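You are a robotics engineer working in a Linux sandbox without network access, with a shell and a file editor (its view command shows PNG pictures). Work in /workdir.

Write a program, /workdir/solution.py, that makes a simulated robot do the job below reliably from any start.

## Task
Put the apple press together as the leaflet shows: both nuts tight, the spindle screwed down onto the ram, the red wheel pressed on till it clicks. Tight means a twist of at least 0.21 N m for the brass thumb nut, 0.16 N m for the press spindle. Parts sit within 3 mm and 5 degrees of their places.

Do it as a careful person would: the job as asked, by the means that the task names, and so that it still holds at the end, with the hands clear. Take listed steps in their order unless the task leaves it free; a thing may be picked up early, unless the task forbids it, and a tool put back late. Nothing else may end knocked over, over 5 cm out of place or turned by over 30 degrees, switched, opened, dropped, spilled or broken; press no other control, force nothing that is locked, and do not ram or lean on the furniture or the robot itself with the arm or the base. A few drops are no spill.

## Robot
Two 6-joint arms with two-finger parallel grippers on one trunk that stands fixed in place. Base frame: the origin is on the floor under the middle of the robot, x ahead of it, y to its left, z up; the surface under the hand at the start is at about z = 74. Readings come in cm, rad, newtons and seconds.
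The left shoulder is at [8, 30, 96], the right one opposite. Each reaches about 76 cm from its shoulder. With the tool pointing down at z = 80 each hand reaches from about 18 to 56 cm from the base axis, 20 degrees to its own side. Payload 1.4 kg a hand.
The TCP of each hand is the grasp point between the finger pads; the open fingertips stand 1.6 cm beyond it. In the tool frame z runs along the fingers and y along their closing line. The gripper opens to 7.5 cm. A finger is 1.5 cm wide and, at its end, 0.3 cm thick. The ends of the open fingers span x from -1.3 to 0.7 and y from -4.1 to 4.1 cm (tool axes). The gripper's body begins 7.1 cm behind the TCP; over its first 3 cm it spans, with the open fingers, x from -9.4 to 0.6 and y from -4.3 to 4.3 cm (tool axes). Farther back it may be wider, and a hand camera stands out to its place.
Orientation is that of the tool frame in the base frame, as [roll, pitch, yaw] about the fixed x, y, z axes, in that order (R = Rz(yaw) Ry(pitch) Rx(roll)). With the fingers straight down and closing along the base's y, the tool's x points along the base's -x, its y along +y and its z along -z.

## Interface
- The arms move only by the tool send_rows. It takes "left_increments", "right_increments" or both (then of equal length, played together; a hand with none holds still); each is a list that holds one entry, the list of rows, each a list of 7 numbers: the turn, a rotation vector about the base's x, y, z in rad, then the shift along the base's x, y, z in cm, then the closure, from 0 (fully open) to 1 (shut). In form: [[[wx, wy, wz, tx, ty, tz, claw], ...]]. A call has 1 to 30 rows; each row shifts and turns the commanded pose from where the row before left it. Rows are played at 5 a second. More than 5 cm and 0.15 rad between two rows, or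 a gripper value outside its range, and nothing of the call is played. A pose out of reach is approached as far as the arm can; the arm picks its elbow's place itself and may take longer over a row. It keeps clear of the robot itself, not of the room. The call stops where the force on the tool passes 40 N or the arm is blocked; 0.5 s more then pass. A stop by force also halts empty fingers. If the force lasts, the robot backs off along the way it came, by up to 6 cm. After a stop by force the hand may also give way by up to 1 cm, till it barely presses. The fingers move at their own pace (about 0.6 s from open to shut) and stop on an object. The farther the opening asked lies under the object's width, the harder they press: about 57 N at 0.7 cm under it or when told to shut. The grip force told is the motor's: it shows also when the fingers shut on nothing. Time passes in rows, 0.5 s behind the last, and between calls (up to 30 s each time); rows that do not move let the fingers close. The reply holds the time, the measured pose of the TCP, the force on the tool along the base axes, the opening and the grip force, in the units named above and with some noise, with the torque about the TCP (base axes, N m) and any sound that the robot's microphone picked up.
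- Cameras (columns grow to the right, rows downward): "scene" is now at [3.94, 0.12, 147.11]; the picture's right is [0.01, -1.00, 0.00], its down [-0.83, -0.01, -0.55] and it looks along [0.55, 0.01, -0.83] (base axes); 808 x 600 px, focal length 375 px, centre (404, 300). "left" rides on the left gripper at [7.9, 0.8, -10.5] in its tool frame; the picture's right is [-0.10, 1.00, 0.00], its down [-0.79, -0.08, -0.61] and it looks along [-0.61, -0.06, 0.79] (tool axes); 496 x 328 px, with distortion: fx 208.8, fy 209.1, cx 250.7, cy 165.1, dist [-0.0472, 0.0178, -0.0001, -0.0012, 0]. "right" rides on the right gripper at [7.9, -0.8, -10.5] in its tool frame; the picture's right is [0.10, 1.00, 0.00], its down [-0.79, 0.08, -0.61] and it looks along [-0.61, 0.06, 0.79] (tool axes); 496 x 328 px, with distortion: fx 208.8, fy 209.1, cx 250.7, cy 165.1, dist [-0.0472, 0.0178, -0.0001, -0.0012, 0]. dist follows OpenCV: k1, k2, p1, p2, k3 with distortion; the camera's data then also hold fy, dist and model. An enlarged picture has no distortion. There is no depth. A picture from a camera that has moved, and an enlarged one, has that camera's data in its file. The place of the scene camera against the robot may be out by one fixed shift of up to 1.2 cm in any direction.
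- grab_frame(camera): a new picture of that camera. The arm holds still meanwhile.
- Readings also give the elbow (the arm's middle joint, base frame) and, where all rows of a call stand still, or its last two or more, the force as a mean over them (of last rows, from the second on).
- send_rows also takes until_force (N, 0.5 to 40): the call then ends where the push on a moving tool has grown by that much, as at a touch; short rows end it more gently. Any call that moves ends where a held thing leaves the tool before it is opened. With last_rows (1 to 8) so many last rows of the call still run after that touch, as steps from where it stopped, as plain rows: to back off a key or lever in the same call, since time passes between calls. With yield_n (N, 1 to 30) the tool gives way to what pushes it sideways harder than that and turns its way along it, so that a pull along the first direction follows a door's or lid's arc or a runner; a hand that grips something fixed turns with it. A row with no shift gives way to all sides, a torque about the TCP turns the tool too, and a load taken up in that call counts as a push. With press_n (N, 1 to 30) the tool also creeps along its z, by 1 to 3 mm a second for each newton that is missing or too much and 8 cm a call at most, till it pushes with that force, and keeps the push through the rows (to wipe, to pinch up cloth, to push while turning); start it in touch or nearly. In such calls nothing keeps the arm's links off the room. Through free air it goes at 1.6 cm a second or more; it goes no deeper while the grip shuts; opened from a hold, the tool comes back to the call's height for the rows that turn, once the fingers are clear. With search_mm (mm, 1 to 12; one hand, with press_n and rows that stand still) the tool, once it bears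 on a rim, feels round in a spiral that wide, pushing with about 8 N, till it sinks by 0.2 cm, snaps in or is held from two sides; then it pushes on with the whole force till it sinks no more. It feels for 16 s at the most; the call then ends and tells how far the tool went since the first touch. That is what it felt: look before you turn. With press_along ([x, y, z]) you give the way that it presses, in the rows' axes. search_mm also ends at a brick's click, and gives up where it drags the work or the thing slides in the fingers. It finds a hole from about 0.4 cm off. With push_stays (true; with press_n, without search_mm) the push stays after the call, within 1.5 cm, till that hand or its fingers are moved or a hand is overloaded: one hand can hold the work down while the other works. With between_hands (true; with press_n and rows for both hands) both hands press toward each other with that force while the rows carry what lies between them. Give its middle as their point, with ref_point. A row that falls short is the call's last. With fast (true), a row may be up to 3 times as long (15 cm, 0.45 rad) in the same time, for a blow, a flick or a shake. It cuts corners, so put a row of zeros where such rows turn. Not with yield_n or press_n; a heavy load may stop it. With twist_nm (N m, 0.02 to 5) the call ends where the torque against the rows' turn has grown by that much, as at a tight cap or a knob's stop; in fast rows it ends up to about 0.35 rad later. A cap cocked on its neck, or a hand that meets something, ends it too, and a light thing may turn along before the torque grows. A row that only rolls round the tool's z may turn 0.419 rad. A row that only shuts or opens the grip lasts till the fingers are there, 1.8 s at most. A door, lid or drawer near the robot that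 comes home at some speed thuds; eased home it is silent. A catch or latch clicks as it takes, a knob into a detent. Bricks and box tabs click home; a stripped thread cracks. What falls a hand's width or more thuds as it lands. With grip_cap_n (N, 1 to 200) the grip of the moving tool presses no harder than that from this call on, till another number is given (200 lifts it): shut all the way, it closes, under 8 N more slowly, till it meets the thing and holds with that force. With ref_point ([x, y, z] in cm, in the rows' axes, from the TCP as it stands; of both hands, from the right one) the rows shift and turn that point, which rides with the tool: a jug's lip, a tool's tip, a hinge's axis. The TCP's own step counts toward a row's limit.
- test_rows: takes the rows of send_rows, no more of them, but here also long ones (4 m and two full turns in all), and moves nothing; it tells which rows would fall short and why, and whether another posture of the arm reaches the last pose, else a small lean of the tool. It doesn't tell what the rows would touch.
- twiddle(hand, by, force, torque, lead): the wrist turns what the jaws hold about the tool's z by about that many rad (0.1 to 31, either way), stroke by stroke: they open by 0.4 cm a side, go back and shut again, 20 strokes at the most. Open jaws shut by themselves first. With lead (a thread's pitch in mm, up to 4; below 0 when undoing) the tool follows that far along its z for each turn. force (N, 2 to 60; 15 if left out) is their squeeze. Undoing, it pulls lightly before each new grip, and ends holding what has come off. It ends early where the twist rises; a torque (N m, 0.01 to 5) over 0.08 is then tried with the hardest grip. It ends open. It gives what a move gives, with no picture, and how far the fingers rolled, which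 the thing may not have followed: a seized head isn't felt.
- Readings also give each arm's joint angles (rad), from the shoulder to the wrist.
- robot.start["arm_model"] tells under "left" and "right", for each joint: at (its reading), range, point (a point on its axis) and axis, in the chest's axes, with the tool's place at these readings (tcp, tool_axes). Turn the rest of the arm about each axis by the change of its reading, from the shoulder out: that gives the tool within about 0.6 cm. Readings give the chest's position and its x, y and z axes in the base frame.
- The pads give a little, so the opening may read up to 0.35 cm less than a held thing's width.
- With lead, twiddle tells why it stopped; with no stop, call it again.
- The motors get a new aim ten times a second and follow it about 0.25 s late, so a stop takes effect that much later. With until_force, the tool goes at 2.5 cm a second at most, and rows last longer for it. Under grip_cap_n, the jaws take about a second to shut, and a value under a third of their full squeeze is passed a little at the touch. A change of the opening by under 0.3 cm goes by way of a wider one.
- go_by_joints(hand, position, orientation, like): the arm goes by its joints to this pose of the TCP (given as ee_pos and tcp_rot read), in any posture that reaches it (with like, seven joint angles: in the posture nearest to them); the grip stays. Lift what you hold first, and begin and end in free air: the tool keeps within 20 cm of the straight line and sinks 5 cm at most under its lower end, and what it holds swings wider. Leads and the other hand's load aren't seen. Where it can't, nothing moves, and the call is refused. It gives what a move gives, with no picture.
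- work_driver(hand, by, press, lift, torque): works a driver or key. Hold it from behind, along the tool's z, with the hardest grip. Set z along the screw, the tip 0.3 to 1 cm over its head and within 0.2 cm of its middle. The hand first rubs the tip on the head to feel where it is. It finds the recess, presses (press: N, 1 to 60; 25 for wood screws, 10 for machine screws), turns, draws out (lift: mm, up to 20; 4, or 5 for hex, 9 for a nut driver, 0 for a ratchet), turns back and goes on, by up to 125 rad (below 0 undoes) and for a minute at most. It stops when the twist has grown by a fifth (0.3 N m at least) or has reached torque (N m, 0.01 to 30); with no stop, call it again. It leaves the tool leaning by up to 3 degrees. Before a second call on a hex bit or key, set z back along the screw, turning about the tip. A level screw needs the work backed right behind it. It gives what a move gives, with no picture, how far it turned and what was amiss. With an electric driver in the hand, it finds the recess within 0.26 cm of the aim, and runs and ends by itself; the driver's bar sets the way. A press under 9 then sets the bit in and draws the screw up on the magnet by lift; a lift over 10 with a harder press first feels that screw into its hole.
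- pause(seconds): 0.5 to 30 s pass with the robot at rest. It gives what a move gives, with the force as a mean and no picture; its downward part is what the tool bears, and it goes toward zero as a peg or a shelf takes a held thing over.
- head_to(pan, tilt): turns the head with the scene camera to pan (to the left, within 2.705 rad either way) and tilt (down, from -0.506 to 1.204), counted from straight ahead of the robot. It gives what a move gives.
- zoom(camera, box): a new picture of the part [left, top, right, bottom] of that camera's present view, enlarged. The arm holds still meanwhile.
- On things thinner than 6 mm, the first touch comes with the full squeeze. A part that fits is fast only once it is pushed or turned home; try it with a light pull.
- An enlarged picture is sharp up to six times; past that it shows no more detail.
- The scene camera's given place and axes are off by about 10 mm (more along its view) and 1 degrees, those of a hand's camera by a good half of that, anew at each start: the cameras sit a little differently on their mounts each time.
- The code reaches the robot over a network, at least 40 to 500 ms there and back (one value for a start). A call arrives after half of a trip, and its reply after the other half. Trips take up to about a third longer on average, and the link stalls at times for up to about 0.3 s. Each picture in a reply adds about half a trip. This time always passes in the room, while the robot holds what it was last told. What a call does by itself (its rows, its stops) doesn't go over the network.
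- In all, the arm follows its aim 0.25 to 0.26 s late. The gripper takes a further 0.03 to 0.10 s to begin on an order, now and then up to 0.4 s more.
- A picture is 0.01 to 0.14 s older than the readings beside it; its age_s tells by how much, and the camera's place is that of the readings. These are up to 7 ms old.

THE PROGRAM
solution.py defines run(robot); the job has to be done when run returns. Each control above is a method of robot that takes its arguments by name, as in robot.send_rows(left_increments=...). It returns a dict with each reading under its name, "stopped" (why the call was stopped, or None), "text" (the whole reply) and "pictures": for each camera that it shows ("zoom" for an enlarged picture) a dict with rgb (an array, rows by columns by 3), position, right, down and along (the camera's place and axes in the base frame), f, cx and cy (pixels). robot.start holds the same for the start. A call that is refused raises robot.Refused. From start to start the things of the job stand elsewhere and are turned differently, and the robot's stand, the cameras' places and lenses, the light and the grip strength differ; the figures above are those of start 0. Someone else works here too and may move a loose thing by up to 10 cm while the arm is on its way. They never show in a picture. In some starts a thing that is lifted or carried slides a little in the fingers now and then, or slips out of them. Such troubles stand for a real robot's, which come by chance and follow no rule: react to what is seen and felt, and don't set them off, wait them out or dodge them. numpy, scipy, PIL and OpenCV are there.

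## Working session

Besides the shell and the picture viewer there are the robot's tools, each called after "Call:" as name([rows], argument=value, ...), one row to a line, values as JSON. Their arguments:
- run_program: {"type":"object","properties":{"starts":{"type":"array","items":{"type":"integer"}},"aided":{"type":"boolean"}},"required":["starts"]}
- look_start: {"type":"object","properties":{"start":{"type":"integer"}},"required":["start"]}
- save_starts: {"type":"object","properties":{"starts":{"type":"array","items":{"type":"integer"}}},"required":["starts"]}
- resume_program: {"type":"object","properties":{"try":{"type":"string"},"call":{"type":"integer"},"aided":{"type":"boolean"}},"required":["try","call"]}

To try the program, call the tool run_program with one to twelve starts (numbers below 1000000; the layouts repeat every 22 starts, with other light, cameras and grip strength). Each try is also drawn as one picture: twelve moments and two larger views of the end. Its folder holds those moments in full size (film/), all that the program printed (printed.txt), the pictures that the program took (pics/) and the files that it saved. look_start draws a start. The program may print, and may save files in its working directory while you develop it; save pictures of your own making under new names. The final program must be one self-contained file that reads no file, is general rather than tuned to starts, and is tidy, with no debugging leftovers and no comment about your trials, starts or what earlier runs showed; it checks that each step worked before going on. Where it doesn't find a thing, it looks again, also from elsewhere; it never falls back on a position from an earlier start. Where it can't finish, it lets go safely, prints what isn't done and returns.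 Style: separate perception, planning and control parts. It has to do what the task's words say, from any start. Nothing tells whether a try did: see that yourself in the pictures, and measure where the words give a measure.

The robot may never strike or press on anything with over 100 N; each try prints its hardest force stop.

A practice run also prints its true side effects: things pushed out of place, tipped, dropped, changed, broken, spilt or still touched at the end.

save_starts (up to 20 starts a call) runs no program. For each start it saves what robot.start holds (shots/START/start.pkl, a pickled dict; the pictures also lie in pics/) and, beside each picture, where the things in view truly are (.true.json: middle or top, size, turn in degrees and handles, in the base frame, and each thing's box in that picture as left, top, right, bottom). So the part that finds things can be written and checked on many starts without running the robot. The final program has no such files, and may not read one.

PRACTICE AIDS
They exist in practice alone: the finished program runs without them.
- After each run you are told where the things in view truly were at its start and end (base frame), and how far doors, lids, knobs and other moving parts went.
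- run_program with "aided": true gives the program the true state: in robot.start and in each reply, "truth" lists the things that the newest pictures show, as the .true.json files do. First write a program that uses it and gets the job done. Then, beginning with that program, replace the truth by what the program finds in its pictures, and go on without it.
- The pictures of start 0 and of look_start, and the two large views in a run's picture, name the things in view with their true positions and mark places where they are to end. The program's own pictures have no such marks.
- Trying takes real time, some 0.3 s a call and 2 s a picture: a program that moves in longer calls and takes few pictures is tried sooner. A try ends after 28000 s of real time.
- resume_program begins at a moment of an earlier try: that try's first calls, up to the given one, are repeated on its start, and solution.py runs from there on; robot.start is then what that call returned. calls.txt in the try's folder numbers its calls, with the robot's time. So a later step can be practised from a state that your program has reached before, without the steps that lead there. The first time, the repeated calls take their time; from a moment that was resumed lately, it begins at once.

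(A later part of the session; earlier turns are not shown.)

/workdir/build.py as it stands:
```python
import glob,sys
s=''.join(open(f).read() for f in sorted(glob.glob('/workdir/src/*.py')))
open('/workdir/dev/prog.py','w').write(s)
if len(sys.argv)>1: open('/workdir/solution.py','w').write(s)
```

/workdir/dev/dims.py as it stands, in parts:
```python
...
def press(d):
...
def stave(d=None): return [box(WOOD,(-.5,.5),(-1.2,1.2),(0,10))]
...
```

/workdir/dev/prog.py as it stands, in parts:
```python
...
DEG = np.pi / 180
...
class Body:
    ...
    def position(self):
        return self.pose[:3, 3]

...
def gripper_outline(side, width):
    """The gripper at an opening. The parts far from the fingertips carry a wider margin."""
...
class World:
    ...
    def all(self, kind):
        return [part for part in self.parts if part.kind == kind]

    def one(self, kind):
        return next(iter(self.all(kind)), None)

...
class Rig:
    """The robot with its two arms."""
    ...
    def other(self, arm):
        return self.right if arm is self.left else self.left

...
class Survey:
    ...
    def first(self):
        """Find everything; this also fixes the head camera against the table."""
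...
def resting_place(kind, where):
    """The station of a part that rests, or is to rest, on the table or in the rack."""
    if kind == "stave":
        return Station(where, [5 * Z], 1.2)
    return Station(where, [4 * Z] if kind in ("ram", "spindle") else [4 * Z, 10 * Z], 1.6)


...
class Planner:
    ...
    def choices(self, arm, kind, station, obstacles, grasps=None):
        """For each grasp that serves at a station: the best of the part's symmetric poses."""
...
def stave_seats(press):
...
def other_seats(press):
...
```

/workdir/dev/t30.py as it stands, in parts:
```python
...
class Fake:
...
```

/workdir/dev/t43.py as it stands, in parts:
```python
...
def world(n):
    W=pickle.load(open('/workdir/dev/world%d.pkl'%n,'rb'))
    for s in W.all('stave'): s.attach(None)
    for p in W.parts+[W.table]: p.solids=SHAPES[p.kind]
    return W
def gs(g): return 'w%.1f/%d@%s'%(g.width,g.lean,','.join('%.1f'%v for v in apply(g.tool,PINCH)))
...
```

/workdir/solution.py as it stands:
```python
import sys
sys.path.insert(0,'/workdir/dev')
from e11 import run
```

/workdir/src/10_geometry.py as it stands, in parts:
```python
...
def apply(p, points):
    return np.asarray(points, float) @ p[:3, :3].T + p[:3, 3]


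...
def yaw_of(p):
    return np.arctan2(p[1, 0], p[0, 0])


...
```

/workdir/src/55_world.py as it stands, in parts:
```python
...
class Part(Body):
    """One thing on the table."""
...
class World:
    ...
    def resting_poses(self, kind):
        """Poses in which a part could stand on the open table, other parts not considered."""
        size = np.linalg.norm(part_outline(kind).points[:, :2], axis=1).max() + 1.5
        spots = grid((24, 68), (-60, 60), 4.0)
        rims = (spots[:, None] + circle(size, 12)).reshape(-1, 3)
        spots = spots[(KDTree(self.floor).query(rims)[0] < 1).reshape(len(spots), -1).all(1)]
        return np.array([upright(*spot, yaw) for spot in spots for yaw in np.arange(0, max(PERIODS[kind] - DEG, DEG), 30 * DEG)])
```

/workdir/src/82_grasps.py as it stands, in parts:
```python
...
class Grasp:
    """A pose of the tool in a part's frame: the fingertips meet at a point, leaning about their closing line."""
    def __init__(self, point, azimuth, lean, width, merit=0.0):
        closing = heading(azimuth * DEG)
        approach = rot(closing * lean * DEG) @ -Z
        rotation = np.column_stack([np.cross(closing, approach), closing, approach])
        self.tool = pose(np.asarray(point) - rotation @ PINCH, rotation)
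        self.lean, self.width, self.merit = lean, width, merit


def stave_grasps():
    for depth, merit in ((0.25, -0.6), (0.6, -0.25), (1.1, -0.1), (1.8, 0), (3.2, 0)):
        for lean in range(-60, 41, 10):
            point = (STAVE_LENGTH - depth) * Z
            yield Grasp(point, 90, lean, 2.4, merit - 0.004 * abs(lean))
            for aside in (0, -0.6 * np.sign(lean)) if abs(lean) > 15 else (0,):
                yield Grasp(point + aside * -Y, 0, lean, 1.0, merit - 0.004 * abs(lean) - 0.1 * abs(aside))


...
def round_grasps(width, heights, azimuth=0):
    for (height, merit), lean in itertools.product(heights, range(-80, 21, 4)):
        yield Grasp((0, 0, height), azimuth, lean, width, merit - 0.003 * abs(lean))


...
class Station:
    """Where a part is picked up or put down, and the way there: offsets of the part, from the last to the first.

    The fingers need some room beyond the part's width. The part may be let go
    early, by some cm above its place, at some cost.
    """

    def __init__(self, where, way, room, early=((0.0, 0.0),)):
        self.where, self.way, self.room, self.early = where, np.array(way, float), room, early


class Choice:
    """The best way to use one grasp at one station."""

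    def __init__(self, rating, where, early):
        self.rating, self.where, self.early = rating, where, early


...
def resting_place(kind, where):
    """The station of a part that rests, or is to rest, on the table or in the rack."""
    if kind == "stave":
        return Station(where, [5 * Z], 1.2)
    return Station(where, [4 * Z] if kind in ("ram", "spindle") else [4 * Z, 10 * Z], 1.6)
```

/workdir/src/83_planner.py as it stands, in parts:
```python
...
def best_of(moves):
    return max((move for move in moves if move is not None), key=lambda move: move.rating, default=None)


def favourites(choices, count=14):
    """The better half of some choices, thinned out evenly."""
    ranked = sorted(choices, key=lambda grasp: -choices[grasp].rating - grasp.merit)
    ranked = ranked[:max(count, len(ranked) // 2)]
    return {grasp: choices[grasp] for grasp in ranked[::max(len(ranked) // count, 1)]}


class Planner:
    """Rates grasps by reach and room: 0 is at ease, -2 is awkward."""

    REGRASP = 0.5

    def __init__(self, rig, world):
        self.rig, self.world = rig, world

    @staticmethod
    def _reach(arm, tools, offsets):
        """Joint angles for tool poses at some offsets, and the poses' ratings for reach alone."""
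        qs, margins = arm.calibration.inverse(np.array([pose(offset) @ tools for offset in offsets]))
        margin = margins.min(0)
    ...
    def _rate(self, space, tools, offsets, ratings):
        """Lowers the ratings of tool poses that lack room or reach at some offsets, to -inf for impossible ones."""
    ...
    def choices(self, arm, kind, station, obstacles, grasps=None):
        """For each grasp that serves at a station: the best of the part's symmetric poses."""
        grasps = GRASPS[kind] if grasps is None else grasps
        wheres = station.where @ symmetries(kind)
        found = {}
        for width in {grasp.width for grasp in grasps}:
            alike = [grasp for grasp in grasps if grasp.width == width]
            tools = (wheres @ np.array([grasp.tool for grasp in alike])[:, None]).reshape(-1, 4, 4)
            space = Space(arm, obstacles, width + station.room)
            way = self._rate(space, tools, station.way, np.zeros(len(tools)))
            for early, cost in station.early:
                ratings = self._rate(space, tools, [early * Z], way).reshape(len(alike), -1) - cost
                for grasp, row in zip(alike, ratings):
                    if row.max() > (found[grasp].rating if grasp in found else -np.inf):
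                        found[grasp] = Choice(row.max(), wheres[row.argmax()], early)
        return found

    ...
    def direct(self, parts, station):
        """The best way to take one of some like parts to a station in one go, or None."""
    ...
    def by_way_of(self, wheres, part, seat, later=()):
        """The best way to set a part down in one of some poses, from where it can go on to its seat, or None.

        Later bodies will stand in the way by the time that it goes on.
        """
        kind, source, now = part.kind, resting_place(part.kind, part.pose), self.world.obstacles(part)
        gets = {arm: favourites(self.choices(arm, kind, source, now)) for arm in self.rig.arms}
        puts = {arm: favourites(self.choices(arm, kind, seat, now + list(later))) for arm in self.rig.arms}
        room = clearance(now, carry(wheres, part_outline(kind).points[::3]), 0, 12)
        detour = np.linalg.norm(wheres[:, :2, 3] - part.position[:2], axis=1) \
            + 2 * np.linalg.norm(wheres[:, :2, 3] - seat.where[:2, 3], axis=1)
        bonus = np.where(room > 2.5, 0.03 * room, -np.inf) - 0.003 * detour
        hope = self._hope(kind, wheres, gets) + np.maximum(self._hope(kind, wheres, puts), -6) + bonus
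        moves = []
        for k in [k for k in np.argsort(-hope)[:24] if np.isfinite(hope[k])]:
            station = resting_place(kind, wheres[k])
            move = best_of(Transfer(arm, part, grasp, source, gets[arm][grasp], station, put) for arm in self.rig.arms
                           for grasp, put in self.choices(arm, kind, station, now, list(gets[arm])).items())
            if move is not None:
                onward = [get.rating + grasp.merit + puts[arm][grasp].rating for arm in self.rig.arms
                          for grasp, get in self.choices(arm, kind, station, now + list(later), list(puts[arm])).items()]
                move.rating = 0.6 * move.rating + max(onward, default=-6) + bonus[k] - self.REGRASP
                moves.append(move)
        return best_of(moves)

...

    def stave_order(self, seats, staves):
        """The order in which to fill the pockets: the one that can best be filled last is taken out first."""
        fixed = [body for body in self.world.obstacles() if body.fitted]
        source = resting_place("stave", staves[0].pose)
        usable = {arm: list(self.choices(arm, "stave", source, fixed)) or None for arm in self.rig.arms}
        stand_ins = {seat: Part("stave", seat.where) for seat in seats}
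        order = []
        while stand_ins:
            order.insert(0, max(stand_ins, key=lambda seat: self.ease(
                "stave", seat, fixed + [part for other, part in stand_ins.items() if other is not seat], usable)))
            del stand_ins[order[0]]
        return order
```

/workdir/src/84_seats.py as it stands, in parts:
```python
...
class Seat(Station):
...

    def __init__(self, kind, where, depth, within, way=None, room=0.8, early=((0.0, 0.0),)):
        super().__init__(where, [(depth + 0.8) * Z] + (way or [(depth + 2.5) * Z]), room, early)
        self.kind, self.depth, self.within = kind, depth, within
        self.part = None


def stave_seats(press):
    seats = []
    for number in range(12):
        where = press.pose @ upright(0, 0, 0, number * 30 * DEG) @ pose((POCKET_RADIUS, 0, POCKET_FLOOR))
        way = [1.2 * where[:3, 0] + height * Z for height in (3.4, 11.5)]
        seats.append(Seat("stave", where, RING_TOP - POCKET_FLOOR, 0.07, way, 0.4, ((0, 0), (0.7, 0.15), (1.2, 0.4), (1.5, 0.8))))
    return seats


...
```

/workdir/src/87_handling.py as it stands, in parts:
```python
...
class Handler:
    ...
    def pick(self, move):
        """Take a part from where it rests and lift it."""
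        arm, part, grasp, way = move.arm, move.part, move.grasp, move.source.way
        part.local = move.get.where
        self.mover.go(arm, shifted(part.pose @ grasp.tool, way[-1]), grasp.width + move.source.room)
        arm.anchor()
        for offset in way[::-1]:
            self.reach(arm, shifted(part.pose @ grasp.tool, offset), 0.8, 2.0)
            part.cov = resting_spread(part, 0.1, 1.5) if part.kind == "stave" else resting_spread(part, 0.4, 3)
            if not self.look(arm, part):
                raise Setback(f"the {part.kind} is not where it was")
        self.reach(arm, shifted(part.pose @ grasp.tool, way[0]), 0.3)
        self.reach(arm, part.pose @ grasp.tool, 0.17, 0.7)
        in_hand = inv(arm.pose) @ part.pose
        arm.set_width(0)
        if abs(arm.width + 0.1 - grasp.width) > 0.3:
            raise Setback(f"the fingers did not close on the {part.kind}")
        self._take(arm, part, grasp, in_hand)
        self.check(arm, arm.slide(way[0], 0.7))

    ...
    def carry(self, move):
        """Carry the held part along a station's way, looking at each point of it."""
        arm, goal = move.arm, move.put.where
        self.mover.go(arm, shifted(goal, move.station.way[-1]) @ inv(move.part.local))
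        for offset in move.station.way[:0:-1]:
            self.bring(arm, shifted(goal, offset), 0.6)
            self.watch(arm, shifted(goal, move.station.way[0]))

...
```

View /workdir/v/a.png

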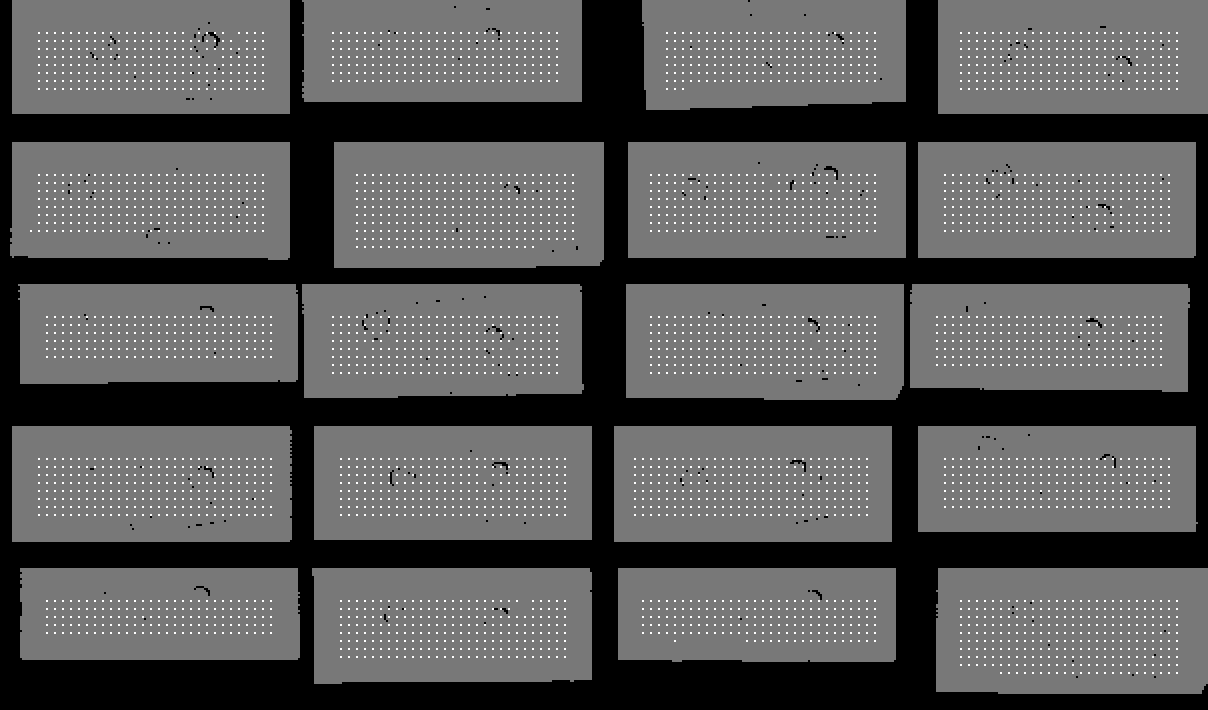

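```bash
cd /workdir && python3 - <<'EOF'
p='src/83_planner.py';s=open(p).read()
s=s.replace('''    def stave_order(self''','''    def next_move(self, parts, seat):
        """The best next move toward filling a seat with one of some like parts, or None."""
        move = self.direct(parts, seat)
        if move is None or move.rating < self.AWKWARD:
            wheres = self.world.resting_poses(seat.kind)
            move = best_of([move] + [self.by_way_of(wheres, part, seat) for part in parts[:2]])
        return move

    def blocker(self, parts, seat):
        """The loose part that most hinders filling a seat, if there is one."""
        def ease(*except_for):
            obstacles = self.world.obstacles(*parts, *except_for)
            return self.ease(seat.kind, seat, obstacles) \\
                + max(self.ease(seat.kind, resting_place(seat.kind, part.pose), obstacles) for part in parts[:2])

        spots = np.array([seat.where[:2, 3]] + [part.position[:2] for part in parts[:2]])
        near = [other for other in self.world.obstacles(*parts) if not other.fitted and other.kind != "stave"
                and np.linalg.norm(spots - other.position[:2], axis=1).min() < 28]
        needed = ease() + 0.7
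        gains = {other: ease(other) for other in near}
        return max((other for other in near if gains[other] > needed), key=gains.get, default=None)

    def shut_in(self, part, later):
        """Whether a part would be much harder to take once some later bodies stand in the press."""
        source, now = resting_place(part.kind, part.pose), self.world.obstacles(part)
        then = self.ease(part.kind, source, now + later)
        return then < -0.9 and self.ease(part.kind, source, now) > then + 0.3

    def aside(self, part, seat, later):
        """The best way to set a part down where it is out of the way of the work, or None."""
        wheres = self.world.resting_poses(part.kind)
        offsets = wheres[:, :2, 3] - self.world.one("press").position[:2]
        apart = np.linalg.norm(wheres[:, :2, 3] - part.position[:2], axis=1) > 10
        return self.by_way_of(wheres[apart & (offsets[:, 1] < -23)], part, seat, later)

    def stave_order(self''')
s=s.replace("    REGRASP = 0.5\n","    REGRASP, AWKWARD = 0.5, -1.6\n")
open(p,'w').write(s)
EOF
python3 build.py; cd dev; cat > t46.py <<'EOF'
from t43 import *
def desc(m): return '%s:%s %.1f(%.1f/%.1f)%s'%(m.arm.name[0],gs(m.grasp),m.rating,m.get.rating,m.put.rating,'+%.1f'%m.put.early if m.put.early else '')
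def at(T): return '(%.0f,%.0f,%.0f)'%(T[0,3],T[1,3],yaw_of(T)/DEG)
for n in map(int,sys.argv[1:]):
    W=world(n);rig=Rig(Fake(n));P=Planner(rig,W);pr=W.one('press');t=time.time();out=[]
    seats=P.stave_order(stave_seats(pr),W.all('stave'))+other_seats(pr)
    def seat_of(p): return next(s for s in seats if s.kind==p.kind and s.part is None)
    def later(seat): return [Part(s.kind,s.where) for s in seats[:seats.index(seat)] if s.part is None]
    def aside(p,why):
        m=P.aside(p,seat_of(p),later(seat_of(p)));out.append('%s %s%s->%s'%(why,p.kind,at(p.pose),m and at(m.put.where)+desc(m)))
        if m: p.local=m.put.where
    for p in W.parts:
        if not p.fitted and p.kind!='stave' and P.shut_in(p,later(seat_of(p))): aside(p,'SHUT')
    for seat in seats:
        ps=[p for p in W.all(seat.kind) if not p.fitted]
        if not ps: out.append(seat.kind+' missing');continue
        for k in range(4):
            m=P.next_move(ps,seat)
            if m is None or m.rating<-2:
                b=P.blocker(ps,seat)
                if b is not None: aside(b,'BLOCK(%s %s)'%(seat.kind,m and round(m.rating,1)));continue
            if m is None: out.append('NONE '+seat.kind);ps[0].local=seat.where;ps[0].fitted=True;break
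            if m.station is not seat: out.append('via %s%s->%s%s'%(seat.kind,at(m.part.pose),at(m.put.where),desc(m)));m.part.local=m.put.where;continue
            if m.rating<-1.7: out.append('%s %s'%(seat.kind,desc(m)))
            m.part.local=m.put.where;m.part.fitted=True;seat.part=m.part;break
        else: out.append('LOOP')
    print('==',n,pr.position[:2].round(0),'%.0fs'%(time.time()-t),'\n   '+'\n   '.join(out),flush=True)
EOF
export OMP_NUM_THREADS=1 OPENBLAS_NUM_THREADS=1; (python3 t46.py 0 1 2 3 4 5 6 7 8 9 > ../v/p1.txt 2>&1 & python3 t46.py 10 11 12 13 14 15 16 17 18 19 > ../v/p2.txt 2>&1; wait); cat ../v/p1.txt ../v/p2.txt | sed 's/@0.0,0.0,/@/;s/,0.0,/,/'
```

```text
== 0 [52. -0.] 46s 
   SHUT spindle(63,-6,25)->(36,-28,0)l:w2.8/-52@8.0 -1.1(-0.2/-0.0)
   stave l:w2.4/-50@9.4 -1.9(-0.1/-1.3)+1.2
   via stave(35,25,0)->(32,8,60)l:w1.0/0@8.2 -2.3(-0.1/-0.0)
   stave r:w2.4/-50@9.4 -1.7(-0.0/-1.3)+1.2
   via black hoop(59,25,89)->(40,56,30)l:w0.3/0@3.2,5.6,0.8 -2.1(-0.4/-0.4)
   via nut(48,-36,-0)->(32,-12,120)r:w3.1/0@0.9 -1.6(-0.2/-0.2)
== 1 [58.  5.] 41s 
   via stave(40,26,0)->(44,16,90)l:w1.0/0@8.2 -6.5(-0.1/-0.0)
   via stave(44,16,90)->(44,16,90)l:w1.0/0@8.2 -6.4(-0.0/-0.0)
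   via stave(44,16,90)->(44,16,90)l:w1.0/0@8.2 -6.4(-0.0/-0.0)
   via stave(44,16,90)->(44,16,90)l:w1.0/0@8.2 -6.4(-0.0/-0.0)
   LOOP
   via stave(44,16,90)->(44,16,0)l:w1.0/0@8.2 -1.7(-0.0/-0.1)
   stave l:w2.4/-60@9.8 -2.0(-0.2/-1.0)+1.2
   stave l:w2.4/-60@9.8 -2.0(-0.2/-1.0)+1.2
   via stave(46,39,0)->(44,16,120)l:w1.0/0@8.2 -0.9(-0.1/-0.0)
   via black hoop(64,32,66)->(44,60,30)l:w0.3/0@-4.6,4.6,0.8 -2.2(-0.6/-0.4)
   via flanged hoop(66,-19,90)->(64,-24,150)r:w1.4/-40@-5.1,3.0,0.7 -3.0(-1.0/-1.0)
   via nut(74,-34,0)->(40,-8,120)r:w3.1/-52@1.1 -3.3(-1.5/-1.4)
   via wheel(68,-45,-0)->(40,-8,120)r:w3.2/-44@1.6 -1.3(-0.1/-0.1)
== 2 [ 56. -14.] 29s 
   via stave(38,6,2)->(44,36,120)l:w1.0/0@8.2 -6.6(-0.0/-0.0)
   via stave(44,36,120)->(44,36,120)l:w1.0/0@8.2 -6.5(-0.0/-0.0)
   via stave(44,36,120)->(44,36,120)l:w1.0/0@8.2 -6.5(-0.0/-0.0)
   via stave(44,36,120)->(44,36,120)l:w1.0/0@8.2 -6.5(-0.0/-0.0)
   LOOP
   stave r:w2.4/-50@9.4 -2.0(-0.2/-1.3)+1.2
   stave r:w2.4/-50@9.4 -2.0(-0.2/-1.3)+1.2
   via black hoop(62,28,81)->(40,36,-120)l:w0.3/0@-1.7,6.3,0.8 -2.2(-0.5/-0.4)
   via flanged hoop(63,-39,89)->(64,-40,150)r:w1.4/-30@-1.5,5.7,0.8 -2.8(-0.9/-0.9)
== 3 [ 52. -10.] 22s 
   stave r:w2.4/-40@9.4 -2.0(-0.3/-1.3)+1.2
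   NONE wheel
== 4 [51.  0.] 31s 
   stave l:w2.4/-50@9.4 -2.0(-0.2/-1.3)+1.2
   stave l:w2.4/-50@9.4 -1.9(-0.2/-1.3)+1.2
   via black hoop(62,37,109)->(40,56,30)l:w0.3/0@1.7,6.3,0.8 -2.1(-0.5/-0.4)
   NONE nut
== 5 [ 46. -10.] 28s 
   stave r:w2.4/-30@9.8 -1.9(-0.3/-0.9)+1.2
   via black hoop(56,15,42)->(56,16,-150)l:w1.0/0@8.1,0.8 -1.8(-0.4/-0.3)
== 6 [51. -6.] 23s 
   stave r:w2.4/-40@9.4 -2.0(-0.3/-1.3)+1.2
   via stave(34,23,0)->(36,4,90)l:w1.0/0@8.2 -2.0(-0.1/-0.0)
   nut missing
   spindle missing
== 7 [51.  0.] 28s 
   stave l:w2.4/-50@9.4 -1.9(-0.1/-1.3)+1.2
   stave r:w2.4/-60@9.8 -2.1(-0.3/-1.0)+1.2
== 8 [60. -4.] 44s 
   via stave(42,17,1)->(40,8,90)l:w1.0/0@8.2 -6.6(-0.1/-0.0)
   via stave(40,8,90)->(40,4,60)l:w1.0/0@8.2 -6.5(-0.0/-0.0)
   via stave(40,4,60)->(40,4,60)l:w1.0/0@8.2 -6.5(-0.0/-0.0)
   via stave(40,4,60)->(40,4,60)l:w1.0/0@8.2 -6.5(-0.0/-0.0)
   LOOP
   via stave(40,4,60)->(40,4,60)l:w1.0/0@8.2 -6.5(-0.0/-0.0)
   via stave(40,4,60)->(40,4,60)l:w1.0/0@8.2 -6.5(-0.0/-0.0)
   via stave(40,4,60)->(40,4,60)l:w1.0/0@8.2 -6.5(-0.0/-0.0)
   via stave(40,4,60)->(40,4,60)l:w1.0/0@8.2 -6.5(-0.0/-0.0)
   LOOP
   stave r:w2.4/-60@9.8 -2.1(-0.3/-1.0)+1.2
   via stave(42,29,1)->(40,4,-30)l:w2.4/-20@8.2 -1.2(-0.0/-0.0)
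   via stave(52,17,1)->(40,4,-30)l:w2.4/-10@6.8 -1.4(-0.0/-0.0)
   via flanged hoop(69,-27,107)->(48,-60,150)r:w1.4/-40@-3.0,5.1,0.7 -3.0(-1.0/-1.0)
   via nut(57,-37,0)->(40,-20,108)r:w3.1/-16@1.1 -1.8(-0.2/-0.2)
== 9 [53.  5.] 35s 
   stave l:w2.4/-50@9.4 -1.9(-0.2/-1.3)+1.2
   stave l:w2.4/-50@9.4 -1.9(-0.1/-1.3)+1.2
   stave l:w1.0/-30@0.0,-0.6,8.2 -1.8(-0.3/-1.4)
   via nut(55,-32,0)->(32,-12,120)r:w3.1/0@0.9 -1.6(-0.3/-0.2)
== 10 [52. -5.] 27s 
   stave r:w2.4/-50@9.4 -2.0(-0.3/-1.3)+1.2
   stave l:w2.4/-60@9.8 -2.0(-0.2/-1.0)+1.2
== 11 [56.  4.] 36s 
   via stave(39,25,-1)->(36,16,60)l:w1.0/0@8.2 -1.1(-0.1/-0.0)
   via stave(39,29,-1)->(36,16,60)l:w1.0/0@8.2 -2.4(-0.1/-0.0)
   stave r:w2.4/-60@9.8 -1.8(-0.0/-1.0)+1.2
   stave l:w2.4/-60@9.8 -2.0(-0.2/-1.0)+1.2
   stave l:w2.4/-50@9.4 -1.9(-0.2/-1.3)+1.2
   via black hoop(72,40,128)->(68,36,150)l:w0.3/-50@-4.6,4.6,0.8 -2.7(-1.0/-1.0)
   via nut(58,-39,0)->(36,4,144)r:w3.1/-20@1.1 -1.8(-0.2/-0.2)
== 12 [51. -0.] 26s 
   stave l:w2.4/-50@9.4 -1.9(-0.2/-1.3)+1.2
   stave l:w1.0/-50@9.8 -2.3(-0.2/-1.3)+1.2
   stave l:w2.4/-50@9.4 -1.9(-0.1/-1.3)+1.2
== 13 [52.  0.] 32s 
   stave r:w2.4/-60@9.8 -2.2(-0.4/-1.0)+1.2
   stave l:w2.4/-50@9.4 -2.0(-0.2/-1.3)+1.2
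   stave l:w2.4/-50@9.4 -1.9(-0.1/-1.3)+1.2
   via black hoop(58,27,176)->(52,56,-150)l:w1.0/0@8.1,0.8 -1.8(-0.3/-0.3)
   flanged hoop r:w1.4/-30@-4.2,4.2,0.8 -2.3(-0.9/-0.6)
   NONE nut
== 14 [51.  1.] 31s 
   stave l:w2.4/-50@9.4 -2.0(-0.2/-1.3)+1.2
   stave l:w2.4/-50@9.4 -1.9(-0.2/-1.3)+1.2
   flanged hoop r:w1.4/-30@-4.2,4.2,0.8 -2.3(-0.9/-0.6)
== 15 [56. -0.] 38s 
   via stave(39,25,-0)->(36,12,60)l:w1.0/0@8.2 -2.4(-0.1/-0.0)
   stave r:w2.4/-60@9.8 -1.8(-0.0/-1.0)+1.2
   stave l:w2.4/-60@9.8 -2.0(-0.2/-1.0)+1.2
   via stave(49,20,-0)->(36,8,-30)l:w2.4/0@6.8 -0.9(-0.0/-0.0)
   via flanged hoop(65,-25,81)->(64,-24,60)r:w1.4/-30@5.1,3.0,0.8 -2.9(-0.9/-0.9)
   via nut(54,-37,0)->(36,-16,120)r:w3.1/0@0.9 -1.6(-0.3/-0.2)
== 16 [63. -5.] 65s 
   via stave(46,16,0)->(44,44,90)l:w1.0/0@8.2 -6.6(-0.1/-0.0)
   via stave(44,44,90)->(44,44,90)l:w1.0/0@8.2 -6.5(-0.0/-0.0)
   via stave(44,44,90)->(44,44,90)l:w1.0/0@8.2 -6.5(-0.0/-0.0)
   via stave(44,44,90)->(44,44,90)l:w1.0/0@8.2 -6.5(-0.0/-0.0)
   LOOP
   via stave(44,44,90)->(44,44,90)l:w1.0/0@8.2 -6.5(-0.0/-0.0)
   via stave(44,44,90)->(44,44,90)l:w1.0/0@8.2 -6.5(-0.0/-0.0)
   via stave(44,44,90)->(44,44,90)l:w1.0/0@8.2 -6.5(-0.0/-0.0)
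   via stave(44,44,90)->(44,44,90)l:w1.0/0@8.2 -6.5(-0.0/-0.0)
   LOOP
   via stave(44,44,90)->(44,44,90)l:w1.0/0@8.2 -6.4(-0.0/-0.0)
   via stave(44,44,90)->(44,44,90)l:w1.0/0@8.2 -6.4(-0.0/-0.0)
   via stave(44,44,90)->(44,44,90)l:w1.0/0@8.2 -6.4(-0.0/-0.0)
   via stave(44,44,90)->(44,44,90)l:w1.0/0@8.2 -6.4(-0.0/-0.0)
   LOOP
   via stave(46,20,0)->(44,8,30)l:w1.0/0@8.2 -1.6(-0.1/-0.0)
   via stave(44,44,90)->(44,44,90)l:w1.0/0@8.2 -6.5(-0.0/-0.0)
   via stave(44,44,90)->(44,44,90)l:w1.0/0@8.2 -6.5(-0.0/-0.0)
   via stave(44,44,90)->(44,44,90)l:w1.0/0@8.2 -6.5(-0.0/-0.0)
   via stave(44,44,90)->(44,44,90)l:w1.0/0@8.2 -6.5(-0.0/-0.0)
   LOOP
   via stave(46,25,0)->(48,8,-60)l:w2.4/-20@8.2 -1.5(-0.0/-0.0)
   via stave(51,20,0)->(44,8,120)l:w1.0/0@8.2 -1.5(-0.1/-0.0)
   via stave(51,29,0)->(48,8,-60)l:w2.4/-20@8.2 -1.5(-0.0/-0.0)
   via nut(51,-23,-0)->(44,-16,108)r:w3.1/0@0.9 -1.7(-0.3/-0.2)
   via wheel(70,-52,-0)->(68,-56,72)r:w3.2/-52@1.6 -6.9(-0.3/-0.2)
   via wheel(68,-56,72)->(68,-56,72)r:w3.2/-52@1.6 -6.8(-0.2/-0.2)
   via wheel(68,-56,72)->(68,-56,72)r:w3.2/-52@1.6 -6.8(-0.2/-0.2)
   via wheel(68,-56,72)->(68,-56,72)r:w3.2/-52@1.6 -6.8(-0.2/-0.2)
   LOOP
== 17 [52.  0.] 41s 
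   stave l:w2.4/-50@9.4 -1.9(-0.1/-1.3)+1.2
   stave l:w1.0/-50@9.8 -2.3(-0.2/-1.3)+1.2
   BLOCK(black hoop -2.3) ram(43,3,-0)->(36,-44,60)r:w3.0/8@7.6 -1.0(-0.1/-0.0)
   flanged hoop r:w1.4/-30@-4.2,4.2,0.8 -2.3(-0.9/-0.6)
== 18 [63. -1.] 72s 
   via stave(55,28,180)->(40,4,30)l:w1.0/0@6.8 -6.6(-0.3/-0.0)
   via stave(40,4,30)->(40,4,30)l:w1.0/0@8.2 -6.4(-0.0/-0.0)
   via stave(40,4,30)->(40,4,30)l:w1.0/0@8.2 -6.4(-0.0/-0.0)
   via stave(40,4,30)->(40,4,30)l:w1.0/0@8.2 -6.4(-0.0/-0.0)
   LOOP
   via stave(40,4,30)->(40,4,30)l:w1.0/0@8.2 -6.4(-0.0/-0.0)
   via stave(40,4,30)->(40,4,30)l:w1.0/0@8.2 -6.4(-0.0/-0.0)
   via stave(40,4,30)->(40,4,30)l:w1.0/0@8.2 -6.4(-0.0/-0.0)
   via stave(40,4,30)->(40,4,30)l:w1.0/0@8.2 -6.4(-0.0/-0.0)
   LOOP
   via stave(55,32,180)->(40,4,0)l:w2.4/-20@8.2 -6.5(-0.0/-0.0)
   via stave(40,4,0)->(40,4,0)l:w2.4/0@8.2 -6.4(-0.0/-0.0)
   via stave(40,4,0)->(40,4,0)l:w2.4/0@8.2 -6.4(-0.0/-0.0)
   via stave(40,4,0)->(40,4,0)l:w2.4/0@8.2 -6.4(-0.0/-0.0)
   LOOP
   via stave(40,4,0)->(40,4,0)l:w2.4/0@8.2 -6.4(-0.0/-0.0)
   via stave(40,4,0)->(40,4,0)l:w2.4/0@8.2 -6.4(-0.0/-0.0)
   via stave(40,4,0)->(40,4,0)l:w2.4/0@8.2 -6.4(-0.0/-0.0)
   via stave(40,4,0)->(40,4,0)l:w2.4/0@8.2 -6.4(-0.0/-0.0)
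   LOOP
   via stave(40,4,0)->(40,4,0)l:w2.4/0@8.2 -6.4(-0.0/-0.0)
   via stave(40,4,0)->(40,4,0)l:w2.4/0@8.2 -6.4(-0.0/-0.0)
   via stave(40,4,0)->(40,4,0)l:w2.4/0@8.2 -6.4(-0.0/-0.0)
   via stave(40,4,0)->(40,4,0)l:w2.4/0@8.2 -6.4(-0.0/-0.0)
   LOOP
   via stave(55,20,180)->(40,4,-30)l:w2.4/-20@8.2 -1.5(-0.2/-0.0)
   via stave(55,24,180)->(40,4,-30)l:w2.4/-20@8.2 -1.4(-0.0/-0.0)
   via black hoop(70,30,122)->(68,56,0)l:w0.3/-50@-4.6,4.6,0.8 -2.8(-1.0/-1.0)
   via flanged hoop(69,-29,90)->(52,-60,-30)r:w1.4/-40@3.0,5.1,0.7 -3.2(-1.1/-1.0)
   via nut(59,-34,0)->(44,-12,120)r:w3.1/-20@1.1 -1.9(-0.2/-0.2)
   via wheel(66,-48,-0)->(64,-52,72)r:w3.2/-40@1.6 -6.7(-0.1/-0.1)
   via wheel(64,-52,72)->(64,-52,72)r:w3.2/-40@1.6 -6.7(-0.1/-0.1)
   via wheel(64,-52,72)->(64,-52,72)r:w3.2/-40@1.6 -6.7(-0.1/-0.1)
   via wheel(64,-52,72)->(64,-52,72)r:w3.2/-40@1.6 -6.7(-0.1/-0.1)
   LOOP
== 19 [ 47. -10.] 33s 
   stave r:w2.4/-30@9.8 -1.9(-0.3/-0.9)+1.2
   via black hoop(64,17,52)->(60,16,30)l:w0.3/10@-4.6,4.6,0.7 -2.3(-0.8/-0.7)
```

```bash
cd /workdir/dev && cat > t47.py <<'EOF'
from t43 import *
for n in range(20):
    W=world(n);rig=Rig(Fake(n))
    o=[(p.kind,round(min(np.linalg.norm(p.position[:2]-a.chain.origin[:2]) for a in rig.arms),1)) for p in W.parts if not p.fitted]
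    print(n,[(k,float(d)) for k,d in o if d>66.5])
print(rig.left.chain.origin)
for n in (18,1,2):
    W=world(n);rig=Rig(Fake(n));P=Planner(rig,W);pr=W.one('press');S=W.all('stave');seats=stave_seats(pr)
    order=P.stave_order(seats,S);fixed=[b for b in W.obstacles() if b.fitted];done=[];out=[]
    for s in order:
        o=''
        for arm in rig.arms:
            c=P.choices(arm,'stave',s,fixed+done);g=max(c,key=lambda g:c[g].rating+g.merit,default=None)
            near=min(S,key=lambda s:np.linalg.norm(s.position[:2]-arm.chain.origin[:2]))
            d=P.choices(arm,'stave',resting_place('stave',near.pose),fixed,list(c)) if c else []
            o+=' %s:%s'%(arm.name[0],'%d/%d %s %.1f'%(len(c),len(d),gs(g),c[g].rating) if g else '-')
        done.append(Part('stave',s.where));print(n,seats.index(s),o)
EOF
python3 t47.py
```

```text
0 []
1 [('nut', 68.5)]
2 [('wheel', 68.0)]
3 [('wheel', 71.6)]
4 [('nut', 69.6)]
5 []
6 []
7 []
8 [('wheel', 67.9)]
9 []
10 []
11 [('black hoop', 67.0)]
12 []
13 [('nut', 70.7)]
14 []
15 [('black hoop', 69.1)]
16 [('wheel', 68.0)]
17 [('spindle', 68.6)]
18 []
19 []
[ 6.01 30.   95.99]
18 11  l:- r:-
18 10  l:- r:-
18 3  l:20/10 w1.0/-60@0.0,0.0,8.2 -0.1 r:-
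18 2  l:- r:-
18 1  l:- r:-
18 0  l:- r:-
18 6  l:12/10 w2.4/-50@0.0,0.0,6.8 -0.0 r:14/7 w2.4/-50@0.0,0.0,8.2 -0.0
18 7  l:16/8 w1.0/-50@0.0,0.0,9.4 -0.5 r:9/3 w2.4/-50@0.0,0.0,9.4 -1.2
18 8  l:9/1 w1.0/-60@0.0,-0.6,9.4 -0.4 r:14/11 w1.0/-60@0.0,-0.6,9.4 -0.5
18 4  l:11/6 w1.0/-60@0.0,-0.6,8.2 -1.0 r:16/16 w1.0/-60@0.0,0.0,8.9 -0.4
18 5  l:9/9 w2.4/-50@0.0,0.0,9.4 -1.2 r:16/16 w1.0/-50@0.0,0.0,9.4 -0.5
18 9  l:- r:16/16 w1.0/-50@0.0,0.0,9.4 -0.5
1 2  l:- r:-
1 1  l:- r:-
1 0  l:2/2 w2.4/-60@0.0,0.0,9.8 -1.0 r:-
1 10  l:5/5 w2.4/-60@0.0,0.0,8.2 -0.2 r:-
1 11  l:2/2 w2.4/-60@0.0,0.0,9.8 -1.0 r:-
1 3  l:31/21 w1.0/-40@0.0,0.0,8.2 -0.2 r:-
1 4  l:40/30 w1.0/-40@0.0,0.0,6.8 -0.3 r:17/11 w1.0/-60@0.0,0.0,8.2 -0.2
1 5  l:12/12 w2.4/-30@0.0,0.0,9.8 -0.8 r:20/11 w1.0/-50@0.0,0.0,8.2 -0.2
1 6  l:41/33 w1.0/-50@0.0,-0.6,9.4 -0.5 r:18/11 w1.0/-60@0.0,0.0,6.8 -0.3
1 9  l:20/10 w1.0/-60@0.0,0.0,8.2 -0.2 r:20/11 w1.0/-50@0.0,0.0,8.2 -0.2
1 7  l:32/21 w1.0/-40@0.0,-0.6,8.9 -0.4 r:9/0 w2.4/-50@0.0,0.0,9.4 -1.2
1 8  l:25/17 w1.0/-40@0.0,0.0,9.4 -0.5 r:10/1 w2.4/-50@0.0,0.0,9.4 -1.2
2 10  l:- r:-
2 11  l:- r:4/4 w2.4/-50@0.0,0.0,9.4 -1.3
2 0  l:- r:4/4 w2.4/-50@0.0,0.0,9.4 -1.3
2 2  l:- r:10/10 w2.4/-50@0.0,0.0,8.2 -0.2
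2 1  l:- r:4/4 w2.4/-50@0.0,0.0,9.4 -1.3
2 9  l:- r:40/40 w1.0/-40@0.0,0.0,8.2 -0.2
2 8  l:1/1 w1.0/-60@0.0,0.0,6.8 -1.2 r:56/56 w1.0/-40@0.0,0.0,8.2 -0.2
2 7  l:10/10 w1.0/-60@0.0,0.0,8.2 -0.2 r:74/47 w1.0/40@0.0,0.0,6.8 -0.3
2 6  l:10/10 w1.0/-60@0.0,0.0,6.8 -0.3 r:59/44 w1.0/-40@0.0,-0.6,8.2 -0.7
2 5  l:6/6 w2.4/-50@0.0,0.0,9.4 -1.2 r:53/53 w1.0/-30@0.0,-0.6,8.9 -0.3
2 3  l:8/8 w1.0/-60@0.0,0.0,8.9 -0.4 r:29/29 w1.0/-40@0.0,0.0,8.2 -0.3
2 4  l:6/6 w2.4/-50@0.0,0.0,9.4 -1.2 r:35/35 w1.0/-30@0.0,0.0,8.9 -0.4
```

```bash
cd /workdir && python3 - <<'EOF'
p='src/82_grasps.py';s=open(p).read()
s=s.replace("for lean in range(-60, 41, 10):\n            point = (STAVE","for lean in range(-80, 41, 10):\n            point = (STAVE")
s=s.replace('''        self.lean, self.width, self.merit = lean, width, merit
''','''        self.lean, self.width, self.merit = lean, width, merit
        outline = gripper_outline(1, width)
        self.clears_table = np.min(apply(self.tool, outline.points)[:, 2] - outline.radii) > -0.2
''')
s=s.replace('''    """Where a part is picked up or put down, and the way there: offsets of the part, from the last to the first.

    The fingers need some room beyond the part's width. The part may be let go
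    early, by some cm above its place, at some cost.
    """

    def __init__(self, where, way, room, early=((0.0, 0.0),)):
        self.where, self.way, self.room, self.early = where, np.array(way, float), room, early
''','''    """Where a part is picked up or put down, and the ways there: offsets of the part, from the last to the first.

    The fingers need some room beyond the part's width. The part may be let go
    early, by some cm above its place, at some cost.
    """

    def __init__(self, where, ways, room, early=((0.0, 0.0),)):
        self.where, self.ways, self.room, self.early = where, ways, room, early
''')
s=s.replace('''    def __init__(self, rating, where, early):
        self.rating, self.where, self.early = rating, where, early''','''    def __init__(self, rating, where, way, early):
        self.rating, self.where, self.way, self.early = rating, where, way, early''')
s=s.replace('''        return Station(where, [5 * Z], 1.2)
    return Station(where, [4 * Z] if kind in ("ram", "spindle") else [4 * Z, 10 * Z], 1.6)''','''        return Station(where, [[5 * Z]], 1.2)
    return Station(where, [[4 * Z] if kind in ("ram", "spindle") else [4 * Z, 10 * Z]], 1.6)''')
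s=s.replace("range(-80, 21, 4)):\n        yield Grasp((0, 0, height)","range(-79, 21, 3)):\n        yield Grasp((0, 0, height)")
open(p,'w').write(s)
p='src/83_planner.py';s=open(p).read()
s=s.replace('''            way = self._rate(space, tools, station.way, np.zeros(len(tools)))
            for early, cost in station.early:
                ratings = self._rate(space, tools, [early * Z], way).reshape(len(alike), -1) - cost
                for grasp, row in zip(alike, ratings):
                    if row.max() > (found[grasp].rating if grasp in found else -np.inf):
                        found[grasp] = Choice(row.max(), wheres[row.argmax()], early)
''','''            ways = np.array([self._rate(space, tools, way, np.zeros(len(tools))) - self.OTHER_WAY * number
                             for number, way in enumerate(station.ways)])
            for early, cost in station.early:
                ratings = self._rate(space, tools, [early * Z], ways.max(0)).reshape(len(alike), -1) - cost
                for grasp, row, best_ways in zip(alike, ratings, ways.argmax(0).reshape(ratings.shape)):
                    k = row.argmax()
                    if row[k] > (found[grasp].rating if grasp in found else -np.inf):
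                        found[grasp] = Choice(row[k], wheres[k], station.ways[best_ways[k]], early)
''')
s=s.replace("REGRASP, AWKWARD = 0.5, -1.6","OTHER_WAY, REGRASP, AWKWARD = 0.5, 0.8, -2.3")
s=s.replace('''    """The better half of some choices, thinned out evenly."""
    ranked = sorted(choices, key=''','''    """The better half of the choices that also serve on the table, thinned out evenly."""
    ranked = sorted((grasp for grasp in choices if grasp.clears_table), key=''')
s=s.replace('''        source = resting_place("stave", staves[0].pose)
        usable = {arm: list(self.choices(arm, "stave", source, fixed)) or None for arm in self.rig.arms}
''','''        usable = {}
        for arm in self.rig.arms:
            nearest = min(staves, key=lambda stave: np.linalg.norm(stave.position - arm.chain.origin))
            usable[arm] = list(self.choices(arm, "stave", resting_place("stave", nearest.pose), fixed)) or None
''')
s=s.replace('''        bonus = np.where(room > 2.5, 0.03 * room, -np.inf) - 0.003 * detour''','''        bonus = np.where(room > 2.5, 0.03 * room, -np.inf) - 0.003 * detour''')
s=s.replace('''        for k in [k for k in np.argsort(-hope)[:24] if np.isfinite(hope[k])]:''','''        for k in [k for k in np.argsort(-hope)[:24] if np.isfinite(hope[k]) and any(puts.values())]:''')
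open(p,'w').write(s)
p='src/84_seats.py';s=open(p).read()
s=s.replace('''    def __init__(self, kind, where, depth, within, way=None, room=0.8, early=((0.0, 0.0),)):
        super().__init__(where, [(depth + 0.8) * Z] + (way or [(depth + 2.5) * Z]), room, early)
''','''    def __init__(self, kind, where, depth, within, ways=None, room=0.8, early=((0.0, 0.0),)):
        ways = ways or [[(depth + 2.5) * Z], [(depth + 1.5) * Z - 2 * X]]
        super().__init__(where, [[(depth + 0.8) * Z] + way for way in ways], room, early)
''')
s=s.replace('''        way = [1.2 * where[:3, 0] + height * Z for height in (3.4, 11.5)]
''','''        ways = [[1.2 * where[:3, 0] + height * Z for height in (3.4, 11.5)], [3.4 * Z - 3.5 * where[:3, 0]]]
''').replace("0.07, way, 0.4","0.07, ways, 0.4")
open(p,'w').write(s)
p='src/87_handling.py';s=open(p).read()
s=s.replace("move.source.way","move.get.way").replace("move.station.way","move.put.way")
open(p,'w').write(s)
EOF
python3 build.py; cd dev; sed -i 's/m.rating<-2:/m.rating<-2.3:/;s/m.rating<-1.7/m.rating<-2.1/' t46.py
export OMP_NUM_THREADS=1 OPENBLAS_NUM_THREADS=1; (python3 t46.py 0 1 2 3 4 5 6 7 8 9 > ../v/p1.txt 2>&1 & python3 t46.py 10 11 12 13 14 15 16 17 18 19 > ../v/p2.txt 2>&1; wait); cat ../v/p1.txt ../v/p2.txt | sed 's/@0.0,0.0,/@/;s/,0.0,/,/' | uniq | head -120
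```

```text
== 0 [52. -0.] 33s 
   SHUT spindle(63,-6,25)->(36,-28,0)l:w2.8/-52@8.0 -1.4(-0.2/-0.0)
   via black hoop(59,25,89)->(40,56,30)l:w0.3/0@3.2,5.6,0.8 -2.4(-0.4/-0.4)
== 1 [58.  5.] 33s 
   via black hoop(64,32,66)->(44,60,30)l:w0.3/0@-4.6,4.6,0.8 -2.5(-0.6/-0.4)
   via flanged hoop(66,-19,90)->(64,-24,150)r:w1.4/-40@-5.1,3.0,0.7 -3.3(-1.0/-1.0)
   via nut(74,-34,0)->(40,-8,120)r:w3.1/-52@1.1 -3.7(-1.5/-1.4)
== 2 [ 56. -14.] 31s 
   via black hoop(62,28,81)->(60,16,60)l:w0.3/0@-1.7,6.3,0.8 -2.5(-0.5/-0.5)
   via flanged hoop(63,-39,89)->(64,-40,150)r:w1.4/-30@-1.5,5.7,0.8 -3.1(-0.9/-0.9)
== 3 [ 52. -10.] 31s 
   NONE wheel
== 4 [51.  0.] 33s 
   via black hoop(62,37,109)->(40,56,30)l:w0.3/0@1.7,6.3,0.8 -2.4(-0.5/-0.4)
   NONE nut
== 5 [ 46. -10.] 44s 
   via black hoop(56,15,42)->(56,16,-150)l:w1.0/0@8.1,0.8 -2.1(-0.4/-0.3)
== 6 [51. -6.] 30s 
   nut missing
   spindle missing
== 7 [51.  0.] 30s 
   
== 8 [60. -4.] 27s 
   via flanged hoop(69,-27,107)->(48,-60,150)r:w1.4/-40@-3.0,5.1,0.7 -3.3(-1.0/-1.0)
   via nut(57,-37,0)->(40,-20,108)r:w3.1/-16@1.1 -2.1(-0.2/-0.2)
== 9 [53.  5.] 40s 
   via nut(55,-32,0)->(32,-12,120)r:w3.1/-1@0.9 -1.9(-0.3/-0.2)
== 10 [52. -5.] 31s 
   
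== 11 [56.  4.] 38s 
   via black hoop(72,40,128)->(68,36,150)l:w0.3/-50@-4.6,4.6,0.8 -3.0(-1.0/-1.0)
   via nut(58,-39,0)->(36,4,144)r:w3.1/-19@1.1 -2.1(-0.2/-0.2)
== 12 [51. -0.] 31s 
   
== 13 [52.  0.] 30s 
   flanged hoop r:w1.4/-30@-4.2,4.2,0.8 -2.3(-0.9/-0.6)
   NONE nut
== 14 [51.  1.] 30s 
   flanged hoop r:w1.4/-30@-4.2,4.2,0.8 -2.3(-0.9/-0.6)
== 15 [56. -0.] 42s 
   via flanged hoop(65,-25,81)->(64,-24,60)r:w1.4/-30@5.1,3.0,0.8 -3.2(-0.9/-0.9)
   via nut(54,-37,0)->(36,-16,120)r:w3.1/-1@0.9 -1.9(-0.3/-0.2)
== 16 [63. -5.] 28s 
   stave r:w2.4/-80@9.8 -2.1(-0.5/-0.8)+1.2
   via stave(56,16,0)->(48,8,-60)l:w2.4/-20@8.2 -2.0(-0.2/-0.0)
   via nut(51,-23,-0)->(44,-16,108)r:w3.1/-1@0.9 -2.0(-0.3/-0.2)
== 17 [52.  0.] 36s 
   black hoop l:w1.0/-35@8.4,1.1 -2.3(-0.2/-1.6)+2.5
   flanged hoop r:w1.4/-30@-4.2,4.2,0.8 -2.3(-0.9/-0.6)
== 18 [63. -1.] 31s 
   via stave(55,24,180)->(40,4,-30)l:w2.4/-20@6.8 -1.7(-0.0/-0.0)
   via black hoop(70,30,122)->(68,56,0)l:w0.3/-50@-4.6,4.6,0.8 -3.1(-1.0/-1.0)
   via flanged hoop(69,-29,90)->(52,-60,-30)r:w1.4/-40@3.0,5.1,0.7 -3.5(-1.1/-1.0)
   via nut(59,-34,0)->(44,-12,120)r:w3.1/-19@1.1 -2.2(-0.2/-0.2)
   wheel r:w3.2/-55@1.9 -2.7(-1.5/-0.9)
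== 19 [ 47. -10.] 44s 
   via black hoop(64,17,52)->(60,16,30)l:w0.3/10@-4.6,4.6,0.7 -2.6(-0.8/-0.7)
```

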